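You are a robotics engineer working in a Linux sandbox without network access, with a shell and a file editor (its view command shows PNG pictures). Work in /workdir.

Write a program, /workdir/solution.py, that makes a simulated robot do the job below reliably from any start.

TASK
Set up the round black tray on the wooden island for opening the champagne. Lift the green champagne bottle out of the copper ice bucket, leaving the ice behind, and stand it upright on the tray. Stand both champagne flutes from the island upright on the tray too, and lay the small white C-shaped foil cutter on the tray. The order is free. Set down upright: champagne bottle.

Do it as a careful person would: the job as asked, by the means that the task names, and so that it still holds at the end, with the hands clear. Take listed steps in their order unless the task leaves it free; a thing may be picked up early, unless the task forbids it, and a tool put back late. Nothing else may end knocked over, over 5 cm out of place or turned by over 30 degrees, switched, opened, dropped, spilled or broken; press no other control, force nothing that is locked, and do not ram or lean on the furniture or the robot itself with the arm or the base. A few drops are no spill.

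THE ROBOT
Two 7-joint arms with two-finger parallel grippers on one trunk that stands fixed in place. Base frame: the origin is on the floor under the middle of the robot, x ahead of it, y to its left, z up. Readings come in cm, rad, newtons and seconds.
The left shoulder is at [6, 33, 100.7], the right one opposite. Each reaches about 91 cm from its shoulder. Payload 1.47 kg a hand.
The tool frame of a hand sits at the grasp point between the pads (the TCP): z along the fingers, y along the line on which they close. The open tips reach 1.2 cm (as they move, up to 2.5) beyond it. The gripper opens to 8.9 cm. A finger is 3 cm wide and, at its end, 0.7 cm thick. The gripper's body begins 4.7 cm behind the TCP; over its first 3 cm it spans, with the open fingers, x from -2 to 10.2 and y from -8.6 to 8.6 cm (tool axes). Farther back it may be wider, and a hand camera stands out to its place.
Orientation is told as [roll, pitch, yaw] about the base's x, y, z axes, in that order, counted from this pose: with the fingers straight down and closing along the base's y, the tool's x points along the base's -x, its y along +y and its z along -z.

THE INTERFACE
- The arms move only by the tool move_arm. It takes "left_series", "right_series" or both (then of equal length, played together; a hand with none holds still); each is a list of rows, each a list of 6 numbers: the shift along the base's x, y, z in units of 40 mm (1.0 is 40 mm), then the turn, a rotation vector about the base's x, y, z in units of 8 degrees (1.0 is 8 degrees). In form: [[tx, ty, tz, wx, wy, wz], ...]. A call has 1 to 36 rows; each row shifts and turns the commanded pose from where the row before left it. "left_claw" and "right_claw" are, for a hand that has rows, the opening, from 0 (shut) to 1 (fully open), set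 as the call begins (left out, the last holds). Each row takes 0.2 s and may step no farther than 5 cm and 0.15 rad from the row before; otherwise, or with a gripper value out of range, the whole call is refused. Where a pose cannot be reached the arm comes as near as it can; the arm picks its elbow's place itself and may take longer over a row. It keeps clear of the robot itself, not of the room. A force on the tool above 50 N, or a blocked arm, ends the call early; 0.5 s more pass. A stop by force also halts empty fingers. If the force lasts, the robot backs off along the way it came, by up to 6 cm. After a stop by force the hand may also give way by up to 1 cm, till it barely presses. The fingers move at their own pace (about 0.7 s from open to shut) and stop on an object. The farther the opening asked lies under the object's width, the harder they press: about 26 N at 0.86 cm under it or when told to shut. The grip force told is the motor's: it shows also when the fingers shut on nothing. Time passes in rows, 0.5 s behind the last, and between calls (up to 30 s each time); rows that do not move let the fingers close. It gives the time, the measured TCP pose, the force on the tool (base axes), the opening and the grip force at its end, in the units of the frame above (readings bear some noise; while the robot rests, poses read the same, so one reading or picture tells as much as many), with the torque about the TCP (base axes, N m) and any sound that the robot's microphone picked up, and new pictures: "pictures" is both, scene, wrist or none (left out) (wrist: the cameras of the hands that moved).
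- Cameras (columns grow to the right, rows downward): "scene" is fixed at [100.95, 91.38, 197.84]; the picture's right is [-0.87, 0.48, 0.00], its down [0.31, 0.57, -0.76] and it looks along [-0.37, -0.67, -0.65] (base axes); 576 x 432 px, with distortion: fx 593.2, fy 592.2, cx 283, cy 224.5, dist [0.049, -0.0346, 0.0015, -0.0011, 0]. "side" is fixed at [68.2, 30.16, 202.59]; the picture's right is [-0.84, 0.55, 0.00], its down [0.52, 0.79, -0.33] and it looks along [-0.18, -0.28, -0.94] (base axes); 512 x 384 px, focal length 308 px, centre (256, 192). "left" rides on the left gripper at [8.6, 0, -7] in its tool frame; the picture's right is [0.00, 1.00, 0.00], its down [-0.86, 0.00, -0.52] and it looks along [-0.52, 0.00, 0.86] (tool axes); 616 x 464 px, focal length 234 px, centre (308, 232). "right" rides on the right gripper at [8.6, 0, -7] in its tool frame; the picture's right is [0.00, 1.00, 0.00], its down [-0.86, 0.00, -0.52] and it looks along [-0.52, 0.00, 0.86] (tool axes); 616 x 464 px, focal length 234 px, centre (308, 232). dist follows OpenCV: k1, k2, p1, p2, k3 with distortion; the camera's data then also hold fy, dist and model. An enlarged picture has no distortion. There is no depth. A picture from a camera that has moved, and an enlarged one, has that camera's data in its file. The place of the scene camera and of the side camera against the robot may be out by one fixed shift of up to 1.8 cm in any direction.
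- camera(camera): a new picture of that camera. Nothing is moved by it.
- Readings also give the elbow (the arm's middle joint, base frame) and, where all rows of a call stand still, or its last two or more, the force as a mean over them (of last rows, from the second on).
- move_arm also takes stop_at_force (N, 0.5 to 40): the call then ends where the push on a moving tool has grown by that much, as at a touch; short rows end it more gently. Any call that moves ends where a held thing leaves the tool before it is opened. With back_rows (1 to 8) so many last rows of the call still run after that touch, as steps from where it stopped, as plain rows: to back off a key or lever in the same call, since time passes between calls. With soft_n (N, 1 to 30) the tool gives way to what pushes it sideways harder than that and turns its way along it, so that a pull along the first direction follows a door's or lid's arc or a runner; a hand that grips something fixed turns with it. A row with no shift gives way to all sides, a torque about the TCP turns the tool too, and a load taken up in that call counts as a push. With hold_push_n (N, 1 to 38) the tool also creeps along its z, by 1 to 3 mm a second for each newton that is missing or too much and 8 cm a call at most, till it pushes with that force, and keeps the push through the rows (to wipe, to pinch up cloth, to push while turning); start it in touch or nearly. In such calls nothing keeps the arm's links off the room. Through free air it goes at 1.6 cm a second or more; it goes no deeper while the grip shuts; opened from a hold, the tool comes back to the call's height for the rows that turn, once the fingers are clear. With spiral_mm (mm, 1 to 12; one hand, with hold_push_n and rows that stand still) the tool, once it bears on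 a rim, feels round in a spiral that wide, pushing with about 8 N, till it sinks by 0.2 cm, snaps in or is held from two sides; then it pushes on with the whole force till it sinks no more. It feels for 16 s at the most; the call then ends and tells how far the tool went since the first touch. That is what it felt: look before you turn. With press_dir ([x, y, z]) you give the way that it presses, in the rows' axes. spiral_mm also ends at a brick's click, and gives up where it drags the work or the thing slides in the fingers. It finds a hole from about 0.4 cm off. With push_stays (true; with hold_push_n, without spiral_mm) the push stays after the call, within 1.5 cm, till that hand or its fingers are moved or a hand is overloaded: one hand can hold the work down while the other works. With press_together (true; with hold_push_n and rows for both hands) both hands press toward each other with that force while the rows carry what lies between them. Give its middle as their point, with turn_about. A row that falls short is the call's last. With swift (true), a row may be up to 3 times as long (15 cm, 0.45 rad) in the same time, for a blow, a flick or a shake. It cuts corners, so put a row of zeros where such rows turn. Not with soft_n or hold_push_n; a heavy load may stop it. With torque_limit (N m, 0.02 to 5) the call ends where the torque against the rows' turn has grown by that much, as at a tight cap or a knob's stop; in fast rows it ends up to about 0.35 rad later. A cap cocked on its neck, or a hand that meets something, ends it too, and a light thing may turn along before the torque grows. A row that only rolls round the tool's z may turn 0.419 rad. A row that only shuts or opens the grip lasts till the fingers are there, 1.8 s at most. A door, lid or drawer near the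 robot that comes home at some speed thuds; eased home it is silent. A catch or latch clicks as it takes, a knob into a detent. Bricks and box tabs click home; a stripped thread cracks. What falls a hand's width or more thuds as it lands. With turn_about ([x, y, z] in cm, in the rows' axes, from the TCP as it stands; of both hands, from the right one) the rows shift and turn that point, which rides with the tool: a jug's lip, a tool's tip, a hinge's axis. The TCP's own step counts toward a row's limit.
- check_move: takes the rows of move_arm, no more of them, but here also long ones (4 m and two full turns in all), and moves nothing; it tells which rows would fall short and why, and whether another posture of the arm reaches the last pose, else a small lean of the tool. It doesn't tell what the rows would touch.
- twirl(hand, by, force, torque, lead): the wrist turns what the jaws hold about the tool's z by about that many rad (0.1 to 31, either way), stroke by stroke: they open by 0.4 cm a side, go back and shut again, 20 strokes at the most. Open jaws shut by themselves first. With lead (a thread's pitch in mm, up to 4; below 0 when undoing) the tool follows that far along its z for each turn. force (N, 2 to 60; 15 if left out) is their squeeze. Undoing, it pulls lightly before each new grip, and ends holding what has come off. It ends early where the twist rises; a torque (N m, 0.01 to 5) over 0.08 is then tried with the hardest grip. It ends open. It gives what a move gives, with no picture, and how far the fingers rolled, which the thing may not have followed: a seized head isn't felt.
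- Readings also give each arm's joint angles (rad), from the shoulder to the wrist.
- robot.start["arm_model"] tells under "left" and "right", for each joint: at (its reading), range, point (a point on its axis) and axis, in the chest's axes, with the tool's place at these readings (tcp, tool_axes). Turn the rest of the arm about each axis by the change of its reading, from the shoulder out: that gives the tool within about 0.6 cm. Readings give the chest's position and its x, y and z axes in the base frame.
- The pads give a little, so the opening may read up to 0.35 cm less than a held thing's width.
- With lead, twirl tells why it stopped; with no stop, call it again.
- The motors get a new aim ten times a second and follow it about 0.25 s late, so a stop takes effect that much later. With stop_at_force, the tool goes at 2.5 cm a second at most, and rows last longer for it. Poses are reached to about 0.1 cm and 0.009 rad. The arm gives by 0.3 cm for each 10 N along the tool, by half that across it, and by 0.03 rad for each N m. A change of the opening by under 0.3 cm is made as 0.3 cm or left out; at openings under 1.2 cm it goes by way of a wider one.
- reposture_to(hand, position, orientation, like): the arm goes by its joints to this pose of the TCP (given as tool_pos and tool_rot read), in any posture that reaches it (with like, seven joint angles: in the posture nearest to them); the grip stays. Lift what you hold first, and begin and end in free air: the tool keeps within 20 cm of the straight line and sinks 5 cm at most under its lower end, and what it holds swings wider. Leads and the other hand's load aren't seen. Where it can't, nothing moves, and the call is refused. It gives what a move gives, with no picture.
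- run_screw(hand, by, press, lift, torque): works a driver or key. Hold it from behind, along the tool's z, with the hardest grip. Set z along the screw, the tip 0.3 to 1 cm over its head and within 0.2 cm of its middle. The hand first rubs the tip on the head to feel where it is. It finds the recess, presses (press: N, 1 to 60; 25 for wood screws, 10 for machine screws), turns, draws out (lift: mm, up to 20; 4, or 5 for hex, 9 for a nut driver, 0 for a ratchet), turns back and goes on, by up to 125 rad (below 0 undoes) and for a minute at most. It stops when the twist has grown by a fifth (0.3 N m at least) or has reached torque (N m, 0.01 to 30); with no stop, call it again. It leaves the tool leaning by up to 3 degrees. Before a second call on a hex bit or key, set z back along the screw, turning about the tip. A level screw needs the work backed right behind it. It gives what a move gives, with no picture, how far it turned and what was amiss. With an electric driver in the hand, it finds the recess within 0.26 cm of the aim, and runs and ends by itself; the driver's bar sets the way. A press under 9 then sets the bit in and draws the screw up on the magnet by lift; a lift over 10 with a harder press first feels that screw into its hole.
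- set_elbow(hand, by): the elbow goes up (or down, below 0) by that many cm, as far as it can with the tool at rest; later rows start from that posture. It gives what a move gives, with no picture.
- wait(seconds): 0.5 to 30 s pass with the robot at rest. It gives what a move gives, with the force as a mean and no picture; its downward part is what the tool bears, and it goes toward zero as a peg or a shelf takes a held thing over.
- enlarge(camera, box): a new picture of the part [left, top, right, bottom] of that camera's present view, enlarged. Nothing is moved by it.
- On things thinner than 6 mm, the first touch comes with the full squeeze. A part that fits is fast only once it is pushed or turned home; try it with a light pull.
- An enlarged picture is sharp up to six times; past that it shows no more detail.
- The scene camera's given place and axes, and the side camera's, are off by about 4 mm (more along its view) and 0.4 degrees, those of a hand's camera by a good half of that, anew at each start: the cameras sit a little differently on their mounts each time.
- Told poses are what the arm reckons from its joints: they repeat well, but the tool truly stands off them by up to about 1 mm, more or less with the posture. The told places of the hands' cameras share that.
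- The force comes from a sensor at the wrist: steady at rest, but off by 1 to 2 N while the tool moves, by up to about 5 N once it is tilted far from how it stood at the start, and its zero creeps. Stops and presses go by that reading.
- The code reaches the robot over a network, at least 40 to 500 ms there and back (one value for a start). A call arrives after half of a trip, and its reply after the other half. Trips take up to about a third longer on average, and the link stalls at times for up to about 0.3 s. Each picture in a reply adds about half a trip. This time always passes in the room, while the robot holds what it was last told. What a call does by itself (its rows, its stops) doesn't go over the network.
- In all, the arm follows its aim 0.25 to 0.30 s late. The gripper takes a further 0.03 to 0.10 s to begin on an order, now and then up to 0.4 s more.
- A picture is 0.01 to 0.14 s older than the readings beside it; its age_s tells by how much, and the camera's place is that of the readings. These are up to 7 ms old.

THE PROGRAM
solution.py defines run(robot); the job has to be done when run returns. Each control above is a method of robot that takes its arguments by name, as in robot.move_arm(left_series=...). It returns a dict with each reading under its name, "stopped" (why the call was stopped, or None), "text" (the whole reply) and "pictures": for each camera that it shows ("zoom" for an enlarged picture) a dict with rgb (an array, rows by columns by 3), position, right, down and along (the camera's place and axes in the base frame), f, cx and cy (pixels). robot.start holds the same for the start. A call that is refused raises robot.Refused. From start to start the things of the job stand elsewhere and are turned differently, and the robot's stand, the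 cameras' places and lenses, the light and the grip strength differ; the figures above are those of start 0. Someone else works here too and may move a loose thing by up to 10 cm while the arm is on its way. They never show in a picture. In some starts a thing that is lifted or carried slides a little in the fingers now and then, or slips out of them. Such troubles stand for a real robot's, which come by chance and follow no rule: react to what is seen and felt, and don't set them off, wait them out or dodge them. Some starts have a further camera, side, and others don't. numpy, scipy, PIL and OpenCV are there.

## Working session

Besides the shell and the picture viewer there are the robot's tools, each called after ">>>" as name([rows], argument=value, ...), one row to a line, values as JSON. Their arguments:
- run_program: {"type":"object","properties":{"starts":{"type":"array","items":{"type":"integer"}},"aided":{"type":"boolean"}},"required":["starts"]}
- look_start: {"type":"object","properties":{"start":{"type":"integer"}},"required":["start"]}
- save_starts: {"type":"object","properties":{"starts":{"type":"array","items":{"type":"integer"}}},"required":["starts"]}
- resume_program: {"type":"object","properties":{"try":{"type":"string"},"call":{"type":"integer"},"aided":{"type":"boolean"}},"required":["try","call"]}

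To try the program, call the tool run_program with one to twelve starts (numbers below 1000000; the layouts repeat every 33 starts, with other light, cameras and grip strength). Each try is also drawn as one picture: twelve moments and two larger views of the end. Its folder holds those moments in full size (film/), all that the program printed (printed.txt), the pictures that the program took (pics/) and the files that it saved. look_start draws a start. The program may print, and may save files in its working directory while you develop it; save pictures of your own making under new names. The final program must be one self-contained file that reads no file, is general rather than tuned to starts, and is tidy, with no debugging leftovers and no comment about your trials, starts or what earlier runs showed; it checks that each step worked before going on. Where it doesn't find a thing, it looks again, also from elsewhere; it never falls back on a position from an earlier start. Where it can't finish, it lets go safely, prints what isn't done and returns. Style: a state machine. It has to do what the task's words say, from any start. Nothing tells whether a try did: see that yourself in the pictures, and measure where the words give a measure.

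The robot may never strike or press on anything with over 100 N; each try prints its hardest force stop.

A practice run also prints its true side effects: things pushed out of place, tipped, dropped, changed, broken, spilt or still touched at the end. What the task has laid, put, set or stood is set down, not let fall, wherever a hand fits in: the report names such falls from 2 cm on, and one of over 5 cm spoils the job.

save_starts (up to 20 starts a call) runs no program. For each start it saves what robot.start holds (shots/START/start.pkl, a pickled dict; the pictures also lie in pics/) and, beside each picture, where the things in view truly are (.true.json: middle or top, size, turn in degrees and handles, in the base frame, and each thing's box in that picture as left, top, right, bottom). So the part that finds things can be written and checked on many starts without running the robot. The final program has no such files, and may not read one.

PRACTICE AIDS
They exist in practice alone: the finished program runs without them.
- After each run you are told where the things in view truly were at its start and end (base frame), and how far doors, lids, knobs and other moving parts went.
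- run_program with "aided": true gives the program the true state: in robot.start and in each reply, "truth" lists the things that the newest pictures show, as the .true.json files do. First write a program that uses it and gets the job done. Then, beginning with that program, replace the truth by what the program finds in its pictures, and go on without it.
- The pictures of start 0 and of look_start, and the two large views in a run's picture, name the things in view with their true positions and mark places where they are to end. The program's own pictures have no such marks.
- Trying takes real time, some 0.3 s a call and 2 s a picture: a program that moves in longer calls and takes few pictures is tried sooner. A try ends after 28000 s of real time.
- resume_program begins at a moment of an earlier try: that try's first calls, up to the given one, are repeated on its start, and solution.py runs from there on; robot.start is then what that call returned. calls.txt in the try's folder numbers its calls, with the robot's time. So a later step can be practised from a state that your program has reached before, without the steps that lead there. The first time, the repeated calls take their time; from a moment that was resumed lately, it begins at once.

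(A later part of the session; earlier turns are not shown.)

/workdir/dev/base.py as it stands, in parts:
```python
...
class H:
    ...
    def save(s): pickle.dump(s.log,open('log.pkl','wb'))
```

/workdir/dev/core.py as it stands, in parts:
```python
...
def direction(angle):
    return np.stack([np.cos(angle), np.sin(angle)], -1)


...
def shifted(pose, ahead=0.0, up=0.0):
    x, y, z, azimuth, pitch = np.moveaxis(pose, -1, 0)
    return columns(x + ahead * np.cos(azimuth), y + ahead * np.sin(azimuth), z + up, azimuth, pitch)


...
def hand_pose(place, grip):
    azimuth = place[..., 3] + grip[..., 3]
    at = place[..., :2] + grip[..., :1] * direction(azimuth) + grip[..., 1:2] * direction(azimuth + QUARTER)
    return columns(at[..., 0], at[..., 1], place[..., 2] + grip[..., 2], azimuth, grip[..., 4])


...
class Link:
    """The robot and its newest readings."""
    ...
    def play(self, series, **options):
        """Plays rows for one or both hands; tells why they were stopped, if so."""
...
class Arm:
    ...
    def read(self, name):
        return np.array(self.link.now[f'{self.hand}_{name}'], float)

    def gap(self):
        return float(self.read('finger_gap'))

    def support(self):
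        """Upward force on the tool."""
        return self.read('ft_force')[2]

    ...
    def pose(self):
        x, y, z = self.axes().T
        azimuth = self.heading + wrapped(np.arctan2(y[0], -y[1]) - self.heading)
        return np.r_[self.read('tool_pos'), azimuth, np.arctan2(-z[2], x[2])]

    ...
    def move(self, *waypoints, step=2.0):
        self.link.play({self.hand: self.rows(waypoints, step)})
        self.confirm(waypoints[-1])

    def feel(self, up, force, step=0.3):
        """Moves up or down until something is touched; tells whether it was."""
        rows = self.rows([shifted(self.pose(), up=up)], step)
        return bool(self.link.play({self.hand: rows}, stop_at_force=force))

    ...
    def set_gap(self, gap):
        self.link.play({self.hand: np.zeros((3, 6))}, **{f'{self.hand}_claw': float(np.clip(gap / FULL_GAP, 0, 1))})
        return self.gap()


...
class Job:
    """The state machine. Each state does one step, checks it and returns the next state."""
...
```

>>> run_program(starts=[23,1], aided=true)

```text
start 23: the program ran to its end; ended at 170 s after 99 calls; force stops 0; side effects: none; picture: runs/021_start23/film.png
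truly, at the start (base frame, cm): champagne bottle middle [37.1, -49.0, 112.0], turned 90.0 degrees; round tray middle [49.0, -10.0, 89.2], turned 90.0 degrees; foil cutter middle [27.4, -2.4, 88.6], turned 79.0 degrees; champagne flute middle [32.7, 17.8, 102.3], turned -158.0 degrees; champagne flute middle [75.2, 14.4, 102.3], turned 67.0 degrees; right bucket ring handle middle [38.1, -37.2, 103.3], turned to 0.1 degrees (shut 0.0, open 150.0); foil hood middle [37.6, -48.9, 127.3], turned 90.0 degrees; foil cutter jaw middle [30.3, -3.4, 88.6], turned to -0.0 degrees (shut 0.0, open 22.0); ice cube middle [32.9, -45.1, 94.8], turned -168.0 degrees; copper ice bucket middle [37.2, -49.3, 99.3], turned 86.0 degrees; ice cube middle [31.0, -49.1, 93.6], turned 99.0 degrees
truly, at the end (base frame, cm): champagne bottle middle [37.3, -48.9, 112.0], turned 82.0 degrees; round tray middle [49.0, -10.0, 89.2], turned 90.0 degrees; foil cutter middle [27.4, -2.4, 88.6], turned 79.0 degrees; champagne flute middle [32.7, 17.8, 102.3], turned -158.0 degrees; champagne flute middle [75.2, 14.4, 102.3], turned 67.0 degrees; foil hood middle [37.8, -48.8, 127.3], turned 82.0 degrees; right bucket ring handle middle [38.1, -37.2, 103.3], turned to 0.1 degrees (shut 0.0, open 150.0); copper ice bucket middle [37.2, -49.3, 99.3], turned 86.0 degrees; ice cube middle [33.0, -44.6, 94.8], turned -152.0 degrees; ice cube middle [37.4, -55.5, 94.8], turned 122.0 degrees; ice cube middle [31.0, -49.1, 93.6], turned 99.0 degrees; ice cube middle [43.5, -50.5, 93.7], turned 81.0 degrees; ice cube middle [41.0, -54.5, 93.7], turned -56.0 degrees; fringed hand towel middle [61.2, -44.3, 89.3], its own corners [[71.3, -60.5, 88.2], [70.8, -60.6, 88.6], [69.9, -59.7, 89.4], [70.0, -59.8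, 89.8]], 15% lying open
truly, parts that move: right bucket ring handle turns from 0 (shut) to 150 (open) degrees: 0.1 at the start, 0.1 to 0.1 on the way, 0.1 at the end; foil cutter jaw turns from 0 (shut) to 22 (open) degrees: -0 at the start, -0 to -0 on the way, -0 at the end
plain gap 3.69 g 19.8 9.9 (3.69) 9.8 (3.56) 11.7 (3.53)  []
tips gap 3.6 g 19.7 9.4 (3.60) 11.5 (3.56) 10.2 (3.47)  []
deep gap 3.6 g 20.1 9.7 (3.60) 11.7 (3.56) 11.5 (3.53)  []
deeper gap 3.63 g 19.3 5.1 (3.81) 3.8 (3.13) 12.6 (3.01)  []
pry gap 3.53 g 19.8 pry 18.2 gap 3.60 | -10.5 (3.60) -5.2 (3.60) -2.7 (3.60)  []
pitch.3 gap 3.63 g 19.8 10.2 (3.63) 11.6 (3.60) 11.7 (3.56)  []
pitch.6 gap 3.72 g 19.6 9.5 (3.72) 12.7 (3.69) 12.7 (3.63)  []
tip pitch.6 gap 3.81 g 19.3 11.0 (3.81) 11.8 (3.75) 11.7 (3.63)  []
tip pitch.9 gap 3.6 g 20.1 10.2 (3.60) 13.7 (3.60) 13.3 (3.53)  []

start 1: the program ran to its end; ended at 171 s after 88 calls; force stops 0; side effects: none; picture: runs/021_start1/film.png
truly, at the start (base frame, cm): champagne bottle middle [57.0, -39.0, 112.0], turned 90.0 degrees; round tray middle [69.0, 0.0, 89.2], turned 90.0 degrees; foil cutter middle [54.5, 24.0, 88.6], turned -65.0 degrees; champagne flute middle [54.7, 41.0, 102.3], turned 3.0 degrees; champagne flute middle [87.6, 37.7, 102.3], turned 33.0 degrees; right bucket ring handle middle [58.0, -27.2, 103.3], turned to 0.1 degrees (shut 0.0, open 150.0); foil hood middle [57.6, -38.9, 127.3], turned 90.0 degrees; foil cutter jaw middle [51.6, 23.1, 88.6], turned to -0.0 degrees (shut 0.0, open 22.0); ice cube middle [56.0, -32.8, 94.8], turned -169.0 degrees; copper ice bucket middle [57.2, -39.3, 99.3], turned 86.0 degrees; ice cube middle [60.4, -33.7, 94.4], turned 155.0 degrees
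truly, at the end (base frame, cm): champagne bottle middle [57.4, -38.8, 112.0], turned 99.0 degrees; round tray middle [69.0, 0.0, 89.2], turned 90.0 degrees; foil cutter middle [54.5, 24.0, 88.6], turned -65.0 degrees; champagne flute middle [54.7, 41.0, 102.3], turned 3.0 degrees; champagne flute middle [87.6, 37.7, 102.3], turned 33.0 degrees; foil hood middle [57.9, -38.6, 127.3], turned 99.0 degrees; right bucket ring handle middle [58.0, -27.2, 103.3], turned to 0.1 degrees (shut 0.0, open 150.0); left bucket ring handle middle [56.3, -51.5, 103.3], turned to -0.1 degrees (shut 0.0, open 150.0); copper ice bucket middle [57.2, -39.3, 99.3], turned 86.0 degrees; ice cube middle [55.4, -41.9, 94.8], turned -168.0 degrees; ice cube middle [59.7, -40.1, 94.8], turned -170.0 degrees; ice cube middle [52.0, -42.7, 94.8], turned -168.0 degrees; ice cube middle [56.1, -32.8, 94.8], turned -168.0 degrees; ice cube middle [57.3, -45.5, 94.8], turned 125.0 degrees; ice cube middle [60.4, -33.7, 94.4], turned 155.0 degrees; ice cube middle [61.0, -44.6, 93.7], turned -55.0 degrees
truly, parts that move: right bucket ring handle turns from 0 (shut) to 150 (open) degrees: 0.1 at the start, 0.1 to 0.1 on the way, 0.1 at the end; foil cutter jaw turns from 0 (shut) to 22 (open) degrees: -0 at the start, -0 to -0 on the way, -0 at the end; left bucket ring handle turns from 0 (shut) to 150 (open) degrees: -0.1 at the start, -0.1 to -0.1 on the way, -0.1 at the end
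plain gap 3.73 g 19.7 9.0 (3.73) 8.0 (3.56) 10.0 (3.53)  []
tips gap 3.64 g 19.8 8.2 (3.64) 10.9 (3.60) 10.7 (3.56)  []
deep gap 3.56 g 19.5 10.1 (3.56) 11.6 (3.53) 11.0 (3.47)  []
deeper gap 2.95 g 16.4 8.2 (2.95) 12.7 (2.95) 12.5 (2.95)  []
pry gap 3.44 g 19.9 pry 18.1 gap 3.47 | -11.7 (3.47) -7.1 (3.47) -2.9 (3.47)  []
pitch.3 gap 3.64 g 20.8 8.6 (3.64) 11.4 (3.64) 11.0 (3.56)  []
pitch.6 gap 3.76 g 19.9 9.9 (3.76) 12.4 (3.76) 11.7 (3.64)  []
tip pitch.6 gap 3.67 g 20.3 8.1 (3.67) 12.0 (3.64) 11.8 (3.60)  []
tip pitch.9 gap 3.53 g 20.1 7.7 (3.53) 12.4 (3.53) 12.9 (3.47)  []
```

```bash
cd /workdir && cat > dev/exp6.py <<'EOF'


from PIL import Image
def _heard(r):
    return [l[:60] for l in r['text'].split('\n') if 'heard' in l or 'stopped' in l]
def _grasp(self):
    arm, robot = self.arm, self.link.robot
    place = self.thing.place.copy()
    def still(n=3):
        self.link.play({'right': np.zeros((n, 6))}); return arm.support()
    def truth(name=None):
        r = robot.camera(camera='scene')
        b = [t for t in r['truth'] if t['name'] == 'champagne bottle'][0]
        if name:
            Image.fromarray(robot.camera(camera='right')['pictures']['right']['rgb']).save(name + '_r.png')
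            x0, y0, x1, y1 = b['box']; cx = (x0 + x1) // 2
            Image.fromarray(robot.enlarge(camera='scene', box=[cx - 48, y0 - 30, cx + 48, y0 + 42])['pictures']['zoom']['rgb']).save(name + '_z.png')
        return np.array(b['centre']), b['tilt']
    def rel(name=None):
        c, tilt = truth(name); p = arm.pose()
        return 'h%.1f d%.1f t%d g%.2f' % (p[2] - c[2] + 15, (p[:2] - c[:2]) @ direction(p[3]), tilt, arm.gap())
    def test(name, depth, height, pitch):
        c, _ = truth(); place[:2] = c[:2]; place[2] = c[2] - 15
        grip = np.array([depth * np.cos(pitch), 0, height - depth * np.sin(pitch), self.grip[3], pitch])
        arm.move(hand_pose(place, grip), step=1.0)
        zero = still(); f0 = arm.read('ft_force')
        arm.set_gap(0.0)
        out = ['g', arm.read('gripper_force'), np.round(arm.read('ft_force') - f0, 1), rel()]
        start = arm.pose()
        arm.move(shifted(start, up=1.5), step=0.15)
        out += ['| up F%.1f' % (zero - arm.support()), rel(name), _heard(self.link.now) or '']
        if zero - arm.support() > 12.3:
            arm.move(shifted(start, up=5), step=0.4)
            for a in (1, 3):
                self.link.play({'right': np.array([[0, 0, s * a / 4, 0, 0, 0] for s in (1, -1, 1, -1, 0)])})
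                out += ['| b%d' % a, rel(), _heard(self.link.now) or '']
            arm.feel(-6, 9.0, 0.25)
        print(name, *out)
        arm.set_gap(7.5)
        arm.move(hand_pose(place, grip * (0, 1, 1, 1, 1)), step=1.0)
    test('d1.9', 1.9, 23.8, 0)
    test('d2.3', 2.3, 23.8, 0)
    test('d2.6', 2.6, 23.8, 0)
    test('d2.9', 2.9, 23.8, 0)
Job.grasp = _grasp
EOF
cat dev/core.py dev/exp6.py > solution.py
```

```text
(no output)
```

>>> run_program(starts=[23,1], aided=true)

```text
start 23: the program crashed; ended at 52 s after 39 calls; force stops 0; side effects: champagne is still touched; picture: runs/022_start23/film.png
truly, at the start (base frame, cm): champagne bottle middle [37.1, -49.0, 112.0], turned 90.0 degrees; round tray middle [49.0, -10.0, 89.2], turned 90.0 degrees; foil cutter middle [27.4, -2.4, 88.6], turned 79.0 degrees; champagne flute middle [32.7, 17.8, 102.3], turned -158.0 degrees; champagne flute middle [75.2, 14.4, 102.3], turned 67.0 degrees; right bucket ring handle middle [38.1, -37.2, 103.3], turned to 0.1 degrees (shut 0.0, open 150.0); foil hood middle [37.6, -48.9, 127.3], turned 90.0 degrees; foil cutter jaw middle [30.3, -3.4, 88.6], turned to -0.0 degrees (shut 0.0, open 22.0); ice cube middle [32.9, -45.1, 94.8], turned -168.0 degrees; copper ice bucket middle [37.2, -49.3, 99.3], turned 86.0 degrees; ice cube middle [31.0, -49.1, 93.6], turned 99.0 degrees
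truly, at the end (base frame, cm): champagne bottle middle [36.5, -48.4, 112.4], turned 93.0 degrees; round tray middle [49.0, -10.0, 89.2], turned 90.0 degrees; foil cutter middle [27.4, -2.4, 88.6], turned 79.0 degrees; champagne flute middle [32.7, 17.8, 102.3], turned -158.0 degrees; champagne flute middle [75.2, 14.4, 102.3], turned 67.0 degrees; foil hood middle [37.0, -48.2, 127.7], turned 93.0 degrees; right bucket ring handle middle [38.1, -37.2, 103.3], turned to 0.1 degrees (shut 0.0, open 150.0); copper ice bucket middle [37.2, -49.3, 99.3], turned 86.0 degrees; ice cube middle [37.4, -55.7, 94.9], turned 125.0 degrees; ice cube middle [32.9, -45.1, 94.8], turned -168.0 degrees; ice cube middle [41.0, -54.6, 93.7], turned -55.0 degrees; ice cube middle [31.0, -49.1, 93.6], turned 100.0 degrees; fringed hand towel middle [61.2, -44.3, 89.3], its own corners [[71.3, -60.5, 88.2], [70.8, -60.6, 88.6], [69.9, -59.7, 89.4], [70.0, -59.8, 89.8]], 15% lying open
truly, parts that move: right bucket ring handle turns from 0 (shut) to 150 (open) degrees: 0.1 at the start, 0.1 to 0.1 on the way, 0.1 at the end; foil cutter jaw turns from 0 (shut) to 22 (open) degrees: -0 at the start, -0 to -0 on the way, -0 at the end
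Traceback (most recent call last):
  File "solution.py", line 963, in run
    state = state() if steps < MOST_STEPS else job.finish()
            ~~~~~^^
  File "solution.py", line 1007, in _grasp
    test('d1.9', 1.9, 23.8, 0)
    ~~~~^^^^^^^^^^^^^^^^^^^^^^
  File "solution.py", line 997, in test
    out += ['| up F%.1f' % (zero - arm.support()), rel(name), _heard(self.link.now) or '']
                                                   ~~~^^^^^^
  File "solution.py", line 986, in rel
    c, tilt = truth(name); p = arm.pose()
              ~~~~~^^^^^^
  File "solution.py", line 982, in truth
    x0, y0, x1, y1 = b['box']; cx = (x0 + x1) // 2
                     ~^^^^^^^
KeyError: 'box'

start 1: the program crashed; ended at 45 s after 29 calls; force stops 0; side effects: champagne is still touched; picture: runs/022_start1/film.png
truly, at the start (base frame, cm): champagne bottle middle [57.0, -39.0, 112.0], turned 90.0 degrees; round tray middle [69.0, 0.0, 89.2], turned 90.0 degrees; foil cutter middle [54.5, 24.0, 88.6], turned -65.0 degrees; champagne flute middle [54.7, 41.0, 102.3], turned 3.0 degrees; champagne flute middle [87.6, 37.7, 102.3], turned 33.0 degrees; right bucket ring handle middle [58.0, -27.2, 103.3], turned to 0.1 degrees (shut 0.0, open 150.0); foil hood middle [57.6, -38.9, 127.3], turned 90.0 degrees; foil cutter jaw middle [51.6, 23.1, 88.6], turned to -0.0 degrees (shut 0.0, open 22.0); ice cube middle [56.0, -32.8, 94.8], turned -169.0 degrees; copper ice bucket middle [57.2, -39.3, 99.3], turned 86.0 degrees; ice cube middle [60.4, -33.7, 94.4], turned 155.0 degrees
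truly, at the end (base frame, cm): champagne bottle middle [56.2, -38.9, 112.2], turned 88.0 degrees; round tray middle [69.0, 0.0, 89.2], turned 90.0 degrees; foil cutter middle [54.5, 24.0, 88.6], turned -65.0 degrees; champagne flute middle [54.7, 41.0, 102.3], turned 3.0 degrees; champagne flute middle [87.6, 37.7, 102.3], turned 33.0 degrees; foil hood middle [56.6, -38.8, 127.5], turned 88.0 degrees; right bucket ring handle middle [58.0, -27.2, 103.3], turned to 0.1 degrees (shut 0.0, open 150.0); left bucket ring handle middle [56.3, -51.5, 103.3], turned to -0.1 degrees (shut 0.0, open 150.0); copper ice bucket middle [57.2, -39.3, 99.3], turned 86.0 degrees; ice cube middle [58.9, -40.1, 94.8], turned -174.0 degrees; ice cube middle [55.4, -41.8, 94.8], turned -170.0 degrees; ice cube middle [57.2, -45.5, 94.8], turned 125.0 degrees; ice cube middle [56.1, -32.8, 94.8], turned -169.0 degrees; ice cube middle [60.4, -33.7, 94.4], turned 155.0 degrees; ice cube middle [52.0, -42.7, 94.8], turned -168.0 degrees; ice cube middle [63.2, -40.5, 93.7], turned 80.0 degrees
truly, parts that move: right bucket ring handle turns from 0 (shut) to 150 (open) degrees: 0.1 at the start, 0.1 to 0.1 on the way, 0.1 at the end; foil cutter jaw turns from 0 (shut) to 22 (open) degrees: -0 at the start, -0 to -0 on the way, -0 at the end; left bucket ring handle turns from 0 (shut) to 150 (open) degrees: -0.1 at the start, -0.1 to -0.1 on the way, -0.1 at the end
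Traceback (most recent call last):
  File "solution.py", line 963, in run
    state = state() if steps < MOST_STEPS else job.finish()
            ~~~~~^^
  File "solution.py", line 1007, in _grasp
    test('d1.9', 1.9, 23.8, 0)
    ~~~~^^^^^^^^^^^^^^^^^^^^^^
  File "solution.py", line 997, in test
    out += ['| up F%.1f' % (zero - arm.support()), rel(name), _heard(self.link.now) or '']
                                                   ~~~^^^^^^
  File "solution.py", line 986, in rel
    c, tilt = truth(name); p = arm.pose()
              ~~~~~^^^^^^
  File "solution.py", line 982, in truth
    x0, y0, x1, y1 = b['box']; cx = (x0 + x1) // 2
                     ~^^^^^^^
KeyError: 'box'
```

```bash
cd /workdir && tail -12 runs/022_start23/calls.txt; tail -12 runs/022_start1/calls.txt; cat > dev/exp6.py <<'EOF'


from PIL import Image
def _heard(r):
    return [l[:60] for l in r['text'].split('\n') if 'heard' in l or 'stopped' in l]
def run(robot):
    link = Link(robot); arm = Arm(link, 'right'); az = arm.pose()[3]
    def still(n=3):
        link.play({'right': np.zeros((n, 6))}); return arm.support()
    def truth(name=None):
        r = robot.camera(camera='scene'); p = r['pictures']['scene']
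        b = [t for t in r['truth'] if t['name'] == 'champagne bottle'][0]
        if name:
            Image.fromarray(robot.camera(camera='right')['pictures']['right']['rgb']).save(name + '_r.png')
            d = arm.pose()[:3] - p['position']; u = int(p['cx'] + p['f'] * (d @ p['right']) / (d @ p['along'])); v = int(p['cy'] + p['f'] * (d @ p['down']) / (d @ p['along']))
            Image.fromarray(robot.enlarge(camera='scene', box=[u - 48, v - 36, u + 48, v + 36])['pictures']['zoom']['rgb']).save(name + '_z.png')
        return np.array(b['centre']), b['tilt']
    def rel(name=None):
        c, tilt = truth(name); p = arm.pose()
        return 'h%.1f d%.1f t%d g%.2f' % (p[2] - c[2] + 15, (p[:2] - c[:2]) @ direction(p[3]), tilt, arm.gap())
    def test(name, depth, height, pitch):
        c, _ = truth(); place = np.r_[c[:2], c[2] - 15, 0]
        grip = np.array([depth * np.cos(pitch), 0, height - depth * np.sin(pitch), az, pitch])
        arm.move(hand_pose(place, grip), step=1.0)
        zero = still(); f0 = arm.read('ft_force')
        arm.set_gap(0.0)
        out = ['g', arm.read('gripper_force'), np.round(arm.read('ft_force') - f0, 1), rel()]
        start = arm.pose()
        arm.move(shifted(start, up=1.5), step=0.15)
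        out += ['| up F%.1f' % (zero - arm.support()), rel(name), _heard(link.now) or '']
        if zero - arm.support() > 12.3:
            arm.move(shifted(start, up=4), step=0.4)
            for a in (1, 3):
                link.play({'right': np.array([[0, 0, s * a / 4, 0, 0, 0] for s in (1, -1, 1, -1, 0)])})
                out += ['| b%d' % a, rel(), _heard(link.now) or '']
            arm.feel(-6, 9.0, 0.25)
        print(name, *out)
        arm.set_gap(7.5)
        arm.move(hand_pose(place, grip * (0, 1, 1, 1, 1)), step=1.0)
    for args in TESTS: test(*args)
TESTS = [('d2.3', 2.3, 23.8, 0), ('d2.6', 2.6, 23.8, 0), ('d2.9', 2.9, 23.8, 0), ('d3.2', 3.2, 23.8, 0)]
EOF
cat dev/core.py dev/exp6.py > solution.py
```

```text
28 40.1 s camera
29 41.7 s move_arm
30 41.8 s camera
31 43.4 s move_arm
32 43.5 s camera
33 45.2 s move_arm
34 46.4 s move_arm
35 48.0 s move_arm
36 48.1 s camera
37 51.4 s move_arm
38 51.5 s camera
39 51.7 s camera
18 31.1 s camera
19 33.0 s move_arm
20 33.2 s camera
21 35.1 s move_arm
22 35.3 s camera
23 37.2 s move_arm
24 38.6 s move_arm
25 40.6 s move_arm
26 40.9 s camera
27 44.4 s move_arm
28 44.6 s camera
29 45.0 s camera
```

>>> resume_program(try="022_start23", call=31, aided=true)

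```text
start 23: the program ran to its end; ended at 153 s after 68 calls; force stops 0; side effects: none; picture: runs/023_start23/film.png
truly, at the start (base frame, cm): champagne bottle middle [37.1, -49.0, 112.0], turned 90.0 degrees; round tray middle [49.0, -10.0, 89.2], turned 90.0 degrees; foil cutter middle [27.4, -2.4, 88.6], turned 79.0 degrees; champagne flute middle [32.7, 17.8, 102.3], turned -158.0 degrees; champagne flute middle [75.2, 14.4, 102.3], turned 67.0 degrees; right bucket ring handle middle [38.1, -37.2, 103.3], turned to 0.1 degrees (shut 0.0, open 150.0); foil hood middle [37.6, -48.9, 127.3], turned 90.0 degrees; foil cutter jaw middle [30.3, -3.4, 88.6], turned to -0.0 degrees (shut 0.0, open 22.0); ice cube middle [32.9, -45.1, 94.8], turned -168.0 degrees; copper ice bucket middle [37.2, -49.3, 99.3], turned 86.0 degrees; ice cube middle [31.0, -49.1, 93.6], turned 99.0 degrees
truly, at the end (base frame, cm): champagne bottle middle [36.8, -49.1, 112.0], turned 88.0 degrees; round tray middle [49.0, -10.0, 89.2], turned 90.0 degrees; foil cutter middle [27.4, -2.4, 88.6], turned 79.0 degrees; champagne flute middle [32.7, 17.8, 102.3], turned -158.0 degrees; champagne flute middle [75.2, 14.4, 102.3], turned 67.0 degrees; foil hood middle [37.4, -49.1, 127.3], turned 88.0 degrees; right bucket ring handle middle [38.1, -37.2, 103.3], turned to 0.1 degrees (shut 0.0, open 150.0); copper ice bucket middle [37.2, -49.3, 99.3], turned 86.0 degrees; ice cube middle [32.9, -45.1, 94.8], turned -168.0 degrees; ice cube middle [37.6, -55.6, 94.8], turned 116.0 degrees; ice cube middle [31.0, -49.1, 93.6], turned 99.0 degrees; ice cube middle [41.1, -54.4, 93.7], turned -58.0 degrees; fringed hand towel middle [61.2, -44.3, 89.3],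 its own corners [[71.3, -60.5, 88.2], [70.8, -60.6, 88.6], [69.9, -59.7, 89.4], [70.0, -59.8, 89.8]], 15% lying open
truly, parts that move: right bucket ring handle turns from 0 (shut) to 150 (open) degrees: 0.1 at the start, 0.1 to 0.1 on the way, 0.1 at the end; foil cutter jaw turns from 0 (shut) to 22 (open) degrees: -0 at the start, -0 to -0 on the way, -0 at the end
d2.3 g 17.1 [ 1.4 -1.7  1.9] h23.9 d2.7 t1 g3.13 | up F13.0 h23.9 d2.6 t1 g3.13  | b1 h23.9 d2.7 t1 g3.07  | b3 h23.9 d2.8 t1 g3.07 
d2.6 g 17.0 [ 0.4 -0.6  0.3] h23.8 d2.7 t0 g3.13 | up F12.8 h23.8 d2.7 t0 g3.13  | b1 h23.8 d2.8 t0 g3.13  | b3 h23.8 d2.7 t0 g3.13 
d2.9 g 20.1 [ 0.2 -0.8  0. ] h23.8 d2.8 t0 g3.01 | up F12.7 h23.9 d2.7 t0 g3.01  | b1 h23.9 d2.7 t1 g3.01  | b3 h23.9 d2.7 t1 g3.01 
d3.2 g 20.1 [ 0.2 -0.5  0.4] h23.8 d2.8 t0 g3.01 | up F13.7 h23.8 d2.6 t1 g3.01 ['stopped in row 13 (right hand): the held thing left the tool'] | b1 h23.9 d2.8 t0 g3.01  | b3 h23.8 d2.8 t0 g3.01
```

```bash
cd /workdir/runs/023_start23 && ls && python3 -c "
from PIL import Image
a=[Image.open(n) for n in ('d2.6_r.png','d2.6_z.png','d3.2_r.png','d3.2_z.png')]
print([i.size for i in a])
W=Image.new('RGB',(1240,930))
for k,i in enumerate(a): W.paste(i.resize((616,464)),((k%2)*620,(k//2)*466))
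W.save('/tmp/deep.png')"
```

```text
calls.txt
d2.3_r.png
d2.3_z.png
d2.6_r.png
d2.6_z.png
d2.9_r.png
d2.9_z.png
d3.2_r.png
d3.2_z.png
film
film.png
pics
printed.txt
solution.py
[(616, 464), (576, 435), (616, 464), (576, 435)]
```

View /tmp/deep.png

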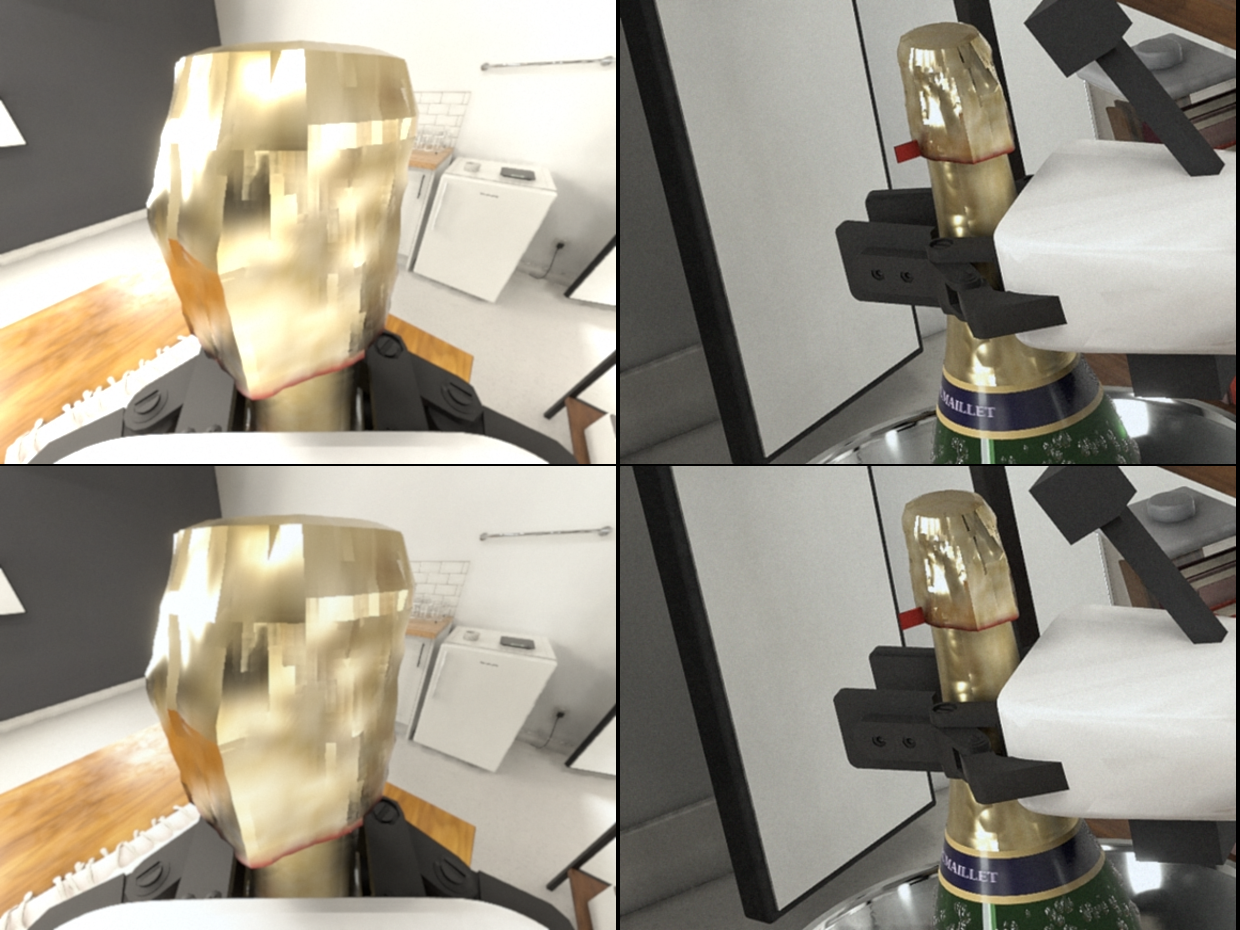

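```bash
cd /workdir && grep -ho "stopped in row [0-9]* ([a-z]* hand): [^;\"']*" runs/01[2-4]*/debug.txt | sed 's/row [0-9]*/row N/' | sort | uniq -c; grep -n "STATE\| r p=\|ROUTE\|Trouble\|UNW\|PLAN\|SPOT" runs/014_start13/debug.txt | sed -n 1,62p | cut -c1-215
```

```text
     96 stopped in row N (left hand): the force on the tool changed by as much as was asked
      3 stopped in row N (left hand): the held thing left the tool
     42 stopped in row N (right hand): the force on the tool changed by as much as was asked
3:STATE unfold
5:    t=3.0 r p=[32.84, -30.33, 131.01] F=[0.2, 0.3, 0.0] gap=8.87 g=0.1 q=[ 0.61 -0.36 -0.29  1.31 -0.12  2.17 -2.88] el=[  2. -38. 130.] 
6:STATE survey
8:    t=9.1 r p=[32.88, -30.32, 130.98] F=[0.1, 0.0, 0.0] gap=8.87 g=0.2 q=[-0.02 -0.33  0.07  1.31  0.03  2.17 -0.04] el=[  1. -32. 130.] 
12:    t=13.4 r p=[32.32, -47.38, 137.98] F=[0.6, 0.4, -0.2] gap=8.87 g=0.0 q=[-0.27 -0.88 -0.06  1.89 -0.19  1.26  0.15] el=[-13. -28. 124.] 
16:    t=17.1 r p=[37.82, -29.78, 137.96] F=[0.8, 0.7, -0.3] gap=8.87 g=0.1 q=[ 0.07 -0.9   0.01  1.99  0.04  1.07 -0.02] el=[-14. -34. 123.] 
29:    t=24.4 r p=[37.78, -29.8, 138.01] F=[0.5, 0.7, 0.3] gap=8.87 g=0.0 q=[ 0.07 -0.9   0.01  1.99  0.03  1.07 -0.03] el=[-14. -34. 123.] 
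30:STATE choose
31:STATE bottle approach
32:  PLAN bottle [ 62.3  -34.2  122.45  -0.02   0.1 ] twist 0.00 cost 15.3
33:  ROUTE hazard 0.0 strain 0.0 agility 0.175 q [-0.01 -0.57 -0.    2.56  0.02 -0.32 -0.02] [ 43.29 -31.21 134.16   0.06   0.43  48.79 -32.62 130.3    0.02   0.27  54.3  -34.03 126.45  -0.02   0.1 ]
34:    t=27.1 r p=[46.1, -31.95, 132.24] F=[0.4, 1.0, 0.2] gap=8.87 g=0.2 q=[ 0.03 -0.88 -0.01  2.38  0.02  0.43 -0.03] el=[-13. -34. 123.] 
36:    t=29.9 r p=[54.27, -34.04, 126.54] F=[0.6, 1.0, 0.7] gap=8.87 g=0.0 q=[-0.01 -0.57 -0.01  2.56  0.02 -0.32 -0.02] el=[ -5. -33. 128.] 
38:STATE bottle close_in
42:    t=32.8 r p=[57.12, -34.0, 125.06] F=[0.5, 0.9, 0.3] gap=8.87 g=0.0 q=[-0.01 -0.45 -0.    2.51  0.02 -0.4  -0.02] el=[ -2. -33. 129.] 
46:    t=35.1 r p=[59.52, -34.03, 123.99] F=[0.5, 0.9, 0.3] gap=8.87 g=0.1 q=[-0.04 -0.35  0.03  2.47  0.04 -0.45 -0.03] el=[  1. -33. 130.] 
50:    t=37.6 r p=[62.55, -34.06, 122.42] F=[0.5, 1.1, 0.5] gap=8.87 g=0.0 q=[-0.01 -0.22 -0.    2.4   0.01 -0.51 -0.01] el=[  5. -33. 130.] 
51:STATE bottle grasp
52:    t=39.5 r p=[62.55, -34.04, 122.39] F=[0.3, 1.5, 0.4] gap=3.55 g=28.3 q=[-0.01 -0.22 -0.    2.4   0.01 -0.51 -0.01] el=[  5. -33. 130.] 
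53:    t=41.1 r p=[62.56, -34.05, 122.39] F=[0.6, 1.0, 0.4] gap=3.84 g=0.0 q=[-0.01 -0.22 -0.    2.4   0.01 -0.51 -0.01] el=[  5. -33. 130.] 
54:    t=44.5 r p=[62.61, -34.05, 123.52] F=[0.6, 0.8, -1.2] gap=3.84 g=0.0 q=[-0.01 -0.23 -0.    2.38  0.01 -0.48 -0.01] el=[  4. -33. 130.] ["stopped in row 12 (right hand): the force on the tool changed by as muc
55:    t=46.2 r p=[62.6, -34.05, 123.5] F=[0.4, 1.2, 0.3] gap=3.4 g=27.7 q=[-0.01 -0.23 -0.01  2.38  0.01 -0.48 -0.  ] el=[  4. -33. 130.] 
56:STATE bottle lift
57:    t=49.1 r p=[62.58, -34.01, 125.6] F=[0.8, 1.0, -12.2] gap=3.4 g=27.7 q=[-0.02 -0.26  0.01  2.34  0.02 -0.41 -0.02] el=[  4. -33. 130.] 
58:    t=52.6 r p=[62.7, -34.04, 139.75] F=[0.8, 1.2, -12.8] gap=3.4 g=27.6 q=[-0.04 -0.29  0.02  1.96  0.02  0.   -0.01] el=[  2. -33. 130.] 
61:STATE bottle carry
63:  SPOT [ 73.09  -4.89 114.8   -0.05   0.1 ] twist -0.45 [-1.3  -9.74]
64:  ROUTE hazard 0.5 strain 0.7 agility 0.073 q [ 1.28  0.63 -1.32  1.17  0.01  0.34  0.6 ] [ 75.54 -25.02 139.75   0.22   0.1   78.05 -25.21 139.75  -0.1    0.1   73.09  -4.89 139.75  -0.05   0.1 ]
65:    t=57.6 r p=[69.88, -28.94, 140.03] F=[0.8, 0.9, -12.2] gap=3.4 g=27.9 q=[ 0.28 -0.05 -0.18  1.69  0.34  0.03 -0.35] el=[ 10. -33. 130.] 
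68:    t=60.8 r p=[76.17, -25.11, 139.93] F=[1.0, 1.0, -11.7] gap=3.4 g=27.9 q=[ 0.41  0.2  -0.3   1.4   0.42  0.07 -0.36] el=[ 17. -30. 128.] 
71:    t=63.7 r p=[77.4, -22.2, 139.92] F=[0.8, 0.9, -11.9] gap=3.4 g=27.9 q=[ 0.95  0.41 -1.04  1.3  -0.04  0.15  0.4 ] el=[ 18. -24. 126.] 
74:    t=66.8 r p=[75.15, -13.69, 139.94] F=[0.6, 1.3, -12.5] gap=3.4 g=28.6 q=[ 1.18  0.5  -1.23  1.28 -0.05  0.23  0.51] el=[ 16. -21. 126.] 
77:    t=70.6 r p=[73.17, -4.75, 139.77] F=[0.3, 1.0, -12.2] gap=3.4 g=28.3 q=[ 1.27  0.61 -1.29  1.17 -0.05  0.34  0.64] el=[ 16. -17. 124.] 
81:STATE bottle set_down
82:    t=76.2 r p=[73.11, -4.72, 118.73] F=[0.8, 1.1, -12.3] gap=3.4 g=27.5 q=[ 1.51  0.91 -1.48  1.76  0.01 -0.14  0.9 ] el=[ 13. -10. 118.] 
83:    t=80.7 r p=[73.09, -4.74, 114.86] F=[0.0, 1.4, -6.8] gap=3.4 g=27.8 q=[ 1.5   0.99 -1.47  1.81  0.06 -0.21  0.94] el=[ 13.  -9. 116.] ["stopped in row 18 (right hand): the force on the tool changed by as much
84:    t=82.2 r p=[73.08, -4.77, 114.86] F=[-0.1, 2.2, -3.8] gap=3.4 g=27.6 q=[ 1.5   0.99 -1.47  1.82  0.06 -0.21  0.94] el=[ 13.  -9. 116.] 
85:    t=83.7 r p=[73.03, -4.71, 114.86] F=[-0.8, 3.0, 2.5] gap=3.4 g=27.8 q=[ 1.5   0.99 -1.47  1.82  0.06 -0.21  0.94] el=[ 13.  -9. 116.] 
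86:STATE bottle release
87:    t=86.3 r p=[73.03, -4.81, 114.86] F=[0.3, -0.5, -1.7] gap=3.84 g=0.1 q=[ 1.5   0.99 -1.47  1.82  0.06 -0.21  0.94] el=[ 13.  -9. 116.] 
88:    t=89.0 r p=[73.11, -4.76, 113.48] F=[0.9, 1.5, 1.1] gap=3.88 g=0.3 q=[ 1.5   1.02 -1.46  1.83  0.07 -0.23  0.94] el=[ 13.  -8. 115.] 
89:    t=90.8 r p=[73.12, -4.79, 113.46] F=[0.8, 0.9, 0.5] gap=8.84 g=0.0 q=[ 1.5   1.02 -1.46  1.83  0.07 -0.23  0.94] el=[ 13.  -8. 115.] 
90:    t=94.0 r p=[65.13, -4.24, 117.44] F=[0.9, 0.8, 0.5] gap=8.84 g=0.1 q=[ 1.84  0.96 -1.66  2.06  0.09 -0.18  0.88] el=[  5.  -9. 118.] 
94:STATE bottle choose
95:  ROUTE hazard 0.6 strain 11.1 agility 0.076 q [ 2.69  0.93 -2.98  1.97  0.49  1.18 -0.36] [ 63.35  -3.92 121.15  -0.05   0.4   66.78 -26.04 121.15  -0.18   0.81  37.83 -29.82 138.     0.1    0.6 ]
96:    t=101.0 r p=[37.89, -29.97, 138.04] F=[0.8, 0.7, 0.2] gap=8.84 g=0.1 q=[ 2.57  0.94 -2.96  1.96  0.58  1.22 -0.43] el=[-11. -21. 122.] 
97:Trouble in choose: it found no way there; nothing moved
98:STATE bottle recover
99:STATE bottle choose
100:  ROUTE hazard 0.0 strain 17.0 agility 0.135 q [ 2.54  0.94 -2.95  1.96  0.61  1.23 -0.44] [ 54.59 -14.66 138.83  -0.18   0.69  55.8  -21.37 142.53  -0.17   0.67  37.83 -29.82 138.     0.1    0.6 ]
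101:    t=106.3 r p=[37.85, -29.86, 137.91] F=[1.0, 0.8, 0.3] gap=8.87 g=0.0 q=[ 2.52  0.95 -2.95  1.96  0.63  1.24 -0.46] el=[-10. -20. 122.] 
102:  UNWOUND right [ 0.06 -0.89  0.01  1.99  0.03  1.07 -0.03] [ 37.9  -29.84 137.99   0.1    0.6 ]
103:  PLAN flute [ 71.54  45.03 113.08  -0.12   0.6 ] twist -0.30 cost 4.5
104:  PLAN flute [ 53.48  35.18 113.02   0.05   0.45] twist 0.00 cost 0.3
105:  PLAN foil cutter [56.23 26.   90.3   0.1   1.57] twist 0.20 cost 342.2
106:STATE flute approach
107:  PLAN flute [ 53.48  35.18 113.02   0.05   0.45] twist 0.00 cost 0.3
108:  ROUTE hazard 1.3 strain 4.4 agility 0.287 q [ 0.02 -0.85 -0.08  2.66 -0.19  0.21  0.14] [ 34.65  28.8  131.59   1.25   0.45  46.69  30.18 128.55   0.41   0.76  47.98  34.93 119.39   0.05   0.45]
119:STATE flute close_in
132:STATE flute grasp
136:STATE flute lift
142:STATE flute carry
```

```bash
cd /workdir && cat dev/fake.py
```

```text
"""kinematic stand-in for the robot, to test planning offline: python3 dev/fake.py core.py first last [jitter]"""
import warnings; warnings.simplefilter("ignore")
import sys,pickle,json,glob,importlib.util,time,io,contextlib,numpy as np
sys.path.insert(0,'/workdir/dev')
import kin
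from kin import Rot
np.set_printoptions(precision=2,suppress=True,linewidth=200)
def module(path):
    sp=importlib.util.spec_from_file_location('m',path); m=importlib.util.module_from_spec(sp); sys.modules['m']=m; sp.loader.exec_module(m); return m
def layout(S):
    T={}
    for f in glob.glob(f'/workdir/shots/{S}/pics/*.true.json'):
        for t in json.load(open(f))['things']: T[(t['name'],tuple(t['centre']))]=t
    g=lambda n:[np.r_[t['centre'][:2],t['foot_top_z'][0],np.radians(t['yaw'])*(n=='foil cutter')] for k,t in T.items() if k[0]==n]
    return g('round tray')[0],g('champagne bottle')+g('champagne flute')+g('foil cutter')
class Fake:
    class Refused(Exception): pass
    def __init__(s,S):
        s.start=dict(pickle.load(open(f'/workdir/shots/{S}/start.pkl','rb'))); s.now=dict(s.start)
        s.K={h:kin.Arm(s.start,h) for h in('left','right')}; s.q={h:s.K[h].at.copy() for h in s.K}; s.rec=[]; s.tag=''; s.job=None; s.rep=0
    def read(s):
        for h in s.K:
            P,R,_,pt=s.K[h].fk(s.q[h]); s.now[h+'_tool_pos']=P; s.now[h+'_tool_rot']=kin.R2rpy(R); s.now[h+'_joint angles']=s.q[h].copy(); s.now[h+'_elbow']=pt[3]
        return dict(s.now,stopped=None)
    def move_arm(s,**a):
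        for h,K in s.K.items():
            if h+'_claw' in a: s.now[h+'_finger_gap']=8.9*a[h+'_claw']
            if h+'_series' not in a: continue
            q=s.q[h]; p,R,_,_=K.fk(q)
            for r in np.array(a[h+'_series']):
                assert np.linalg.norm(r[:3])*4<=5 and np.radians(np.linalg.norm(r[3:])*8)<=0.15,r
                if not r.any(): continue
                for half in range(2):
                    p=p+2*r[:3]; R=Rot.from_rotvec(np.radians(4*r[3:])).as_matrix()@R
                    for it in range(10):
                        P,Q,ax,pt=K.fk(q); e=np.r_[(p-P)/50,Rot.from_matrix(R@Q.T).as_rotvec()]
                        if np.abs(e).max()<3e-4: break
                        J=np.vstack([np.cross(ax,P-pt).T/50,ax.T]); dq=J.T@np.linalg.solve(J@J.T+(1e-4+0.05*e@e*(it>2))*np.eye(6),e)
                        q=np.clip(q+dq*min(1,0.2/np.abs(dq).max()),K.rng[:,0],K.rng[:,1]); q[3]=max(q[3],0.5)
                s.record(h,q,np.linalg.norm(e)*50)
            s.q[h]=q
        return s.read()
    def record(s,h,q,miss):
        K=s.K[h]; P,Q,ax,pt=K.fk(q); j=s.job; m=sys.modules['m']; gap=s.now[h+'_finger_gap']
        pairs=[(gap/2+.3,.5,1.7),(gap/2+1.3,-3,2),(gap/2+2.7,-6.2,1.8),(2.5,-7.7,3.2),(1.5,-12,4.3)]
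        H=np.array([(0,sd*y,z,r) for y,z,r in pairs for sd in(-1,1)]+[(-4.5,0,-10.8,3),(8.4,0,-7.5,2.8),(0,0,-17,4.5),(0,0,-21.5,4.5),(0,0,-26,4.8)])
        C=np.vstack([P+H[:,:3]@Q.T]+[pt[5]+k*(pt[3]-pt[5])+a*ax[3 if k>.6 else 5] for k in(0,.2,.45,.7,1) for a in(-4,4)]); rad=np.r_[H[:,3],np.full(10,5.)]
        working=j.thing if j.arm.hand==h and s.tag in('close_in','grasp','lift','carry','set_down','put_back','release') else None
        posts=[(*t.place[:2],r,t.place[2]+z) for t in j.known(working) for r,z in t.kind.posts]+[(*s.bucket[:2],12.5,110.5)]
        room=m.clearance(C,rad,posts)
        load=50
        if j.holding and j.arm.hand==h and j.thing.kind.posts and s.tag=='carry':
            d=np.arange(0,j.grip[2]-3,3.5); load=m.clearance(P-d[:,None]*[0,0,1],np.full(len(d),j.thing.kind.foot),posts)
        E=np.array([pt[3]+a*ax[3] for a in(-9,0,9)]); shelf=min(np.hypot(max(0,e[0]-(s.tray[0]-72)),max(0,e[1]-(s.tray[1]-62))) for e in E)-6 if h=='right' else 50
        s.rec.append((s.tag,h,miss,abs(q[2]),abs(q[4]),np.minimum(q-K.rng[:,0],K.rng[:,1]-q)[[0,1,2,4,5,6]].min(),room,load,shelf,np.linalg.norm(pt[5]-pt[1]),q.copy(),P))
    def reposture_to(s,hand,position,orientation,like):
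        K=s.K[hand]; q,_,_=K.ik(np.array(position),kin.rpy2R(orientation),like); s.rep+=1; t0=s.tag; s.tag='reposture'
        for t in np.linspace(0,1,20): s.record(hand,s.q[hand]+t*(q-s.q[hand]),0)
        s.q[hand]=q; s.tag=t0; return s.read()
def trial(m,S,seed=None,slides=0.0,verbose=False):
    rb=Fake(S); tray,places=layout(S); rnd=np.random.default_rng(S+1000*(seed or 0))
    if seed:
        for p in places[1:]:
            for _ in range(50):
                c=p[:2]+rnd.uniform(0,10)*m.direction(rnd.uniform(0,7))
                if np.hypot(*(c-tray[:2]))>22.5 and all(o is p or np.hypot(*(c-o[:2]))>9 for o in places) and np.hypot(*(c-[6,33]))<90: p[:2]=c; break
        places[3][3]=rnd.uniform(-3,3)
    rb.tray,rb.bucket=tray,places[0].copy()
    class J(m.Job):
        def identify(s,views):
            if s.tray.place is None:
                s.note(s.tray,tray.copy())
                for t,p in zip(s.things,places): s.note(t,p.copy())
            return True
        def track(s,v): return False
        def measure(s,v): return True
        def measure_held_flute(s,v): return True
        def gripped(s): return True
        def hangs_well(s,v):
            s.thing.place=m.held_place(s.arm.pose(),s.grip); return not(s.thing.kind is m.FLUTE and rnd.random()<slides)
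        def take_weight_off(s): pass
    m.Arm.view=lambda s:None
    def feel(s,up,force,step=0.3):
        d={-5.0:-3.0,-6.0:-3.0,2.8:1.2}.get(up,up+2.0); s.link.play({s.hand:s.rows([m.shifted(s.pose(),up=d)],1.0)}); return True
    m.Arm.feel=feel
    job=rb.job=J(rb); state=job.unfold; troubles=[]; t0=time.process_time(); n=0
    with contextlib.redirect_stdout(io.StringIO()) as out:
        while state and n<300:
            rb.tag=state.__name__; n+=1
            if job.holding: rb.now[job.arm.hand+'_finger_gap']={'bottle':3.4,'flute':5.6}.get(job.thing.kind.name,1.3)
            try: state=state()
            except m.Stuck as e: troubles.append(rb.tag); state=job.recover
    R=[r for r in rb.rec if r[0]!='unfold']; A=np.array([r[2:10] for r in R]); late=np.array([i>150 for i in range(len(R))])
    w=lambda i,f:(lambda k:f'{A[k,i]:5.1f} {R[k][0][:5]:5}{R[k][1][0]}')(f(A[:,i]))
    sp=[t.place for t in job.things]; gapf=min(m.apart(a,b) for i,a in enumerate(sp) for b in sp[:i])
    line=f'{S:2}/{seed} sp{gapf:3.0f} miss{w(0,np.argmax)} J3{w(1,np.argmax)} J5{w(2,np.argmax)} lim{A[late,3].min():4.1f} room{w(4,np.argmin)} load{A[:,5].min():4.1f} shelf{w(6,np.argmin)} span{A[:,7].max():5.1f} rows {len(R)} rep {rb.rep} {troubles[:3]} {"" if "set up" in out.getvalue() else "UNDONE"}'
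    if verbose:
        for r in R[::verbose]: print(r[0],r[1][0],r[11],r[10],'miss %.1f room %.1f span %.1f'%(r[2],r[6],r[9]))
    return line,[A[:,0].max(),A[:,1].max(),A[:,2].max(),A[late,3].min(),A[:,4].min(),A[:,5].min(),A[:,6].min(),A[:,7].max(),len(troubles),rb.rep,gapf],job
def one(a):
    m=module(a[0]); return trial(m,*a[1:])[:2]
if __name__=='__main__':
    from multiprocessing import Pool
    path=sys.argv[1]; seeds=eval(sys.argv[2]); slides=float(sys.argv[3]); quiet=len(sys.argv)>4
    with Pool(2) as P: res=P.map(one,[(path,S,sd,slides) for sd in seeds for S in range(33)])
    for l,v in res:
        if not quiet or v[0]>0.7 or v[4]<1.5 or v[5]<0.5 or v[6]<2 or v[8] or v[3]<0.15: print(l)
    V=np.array([v for l,v in res]); print('        miss J3 J5 lim room load shelf span troubles rep spacing'); print('median',np.median(V,0)); print('min',V.min(0)); print('max',V.max(0)); print('with troubles',(V[:,8]>0).sum(),'of',len(V),'repostures',V[:,9].sum())
```

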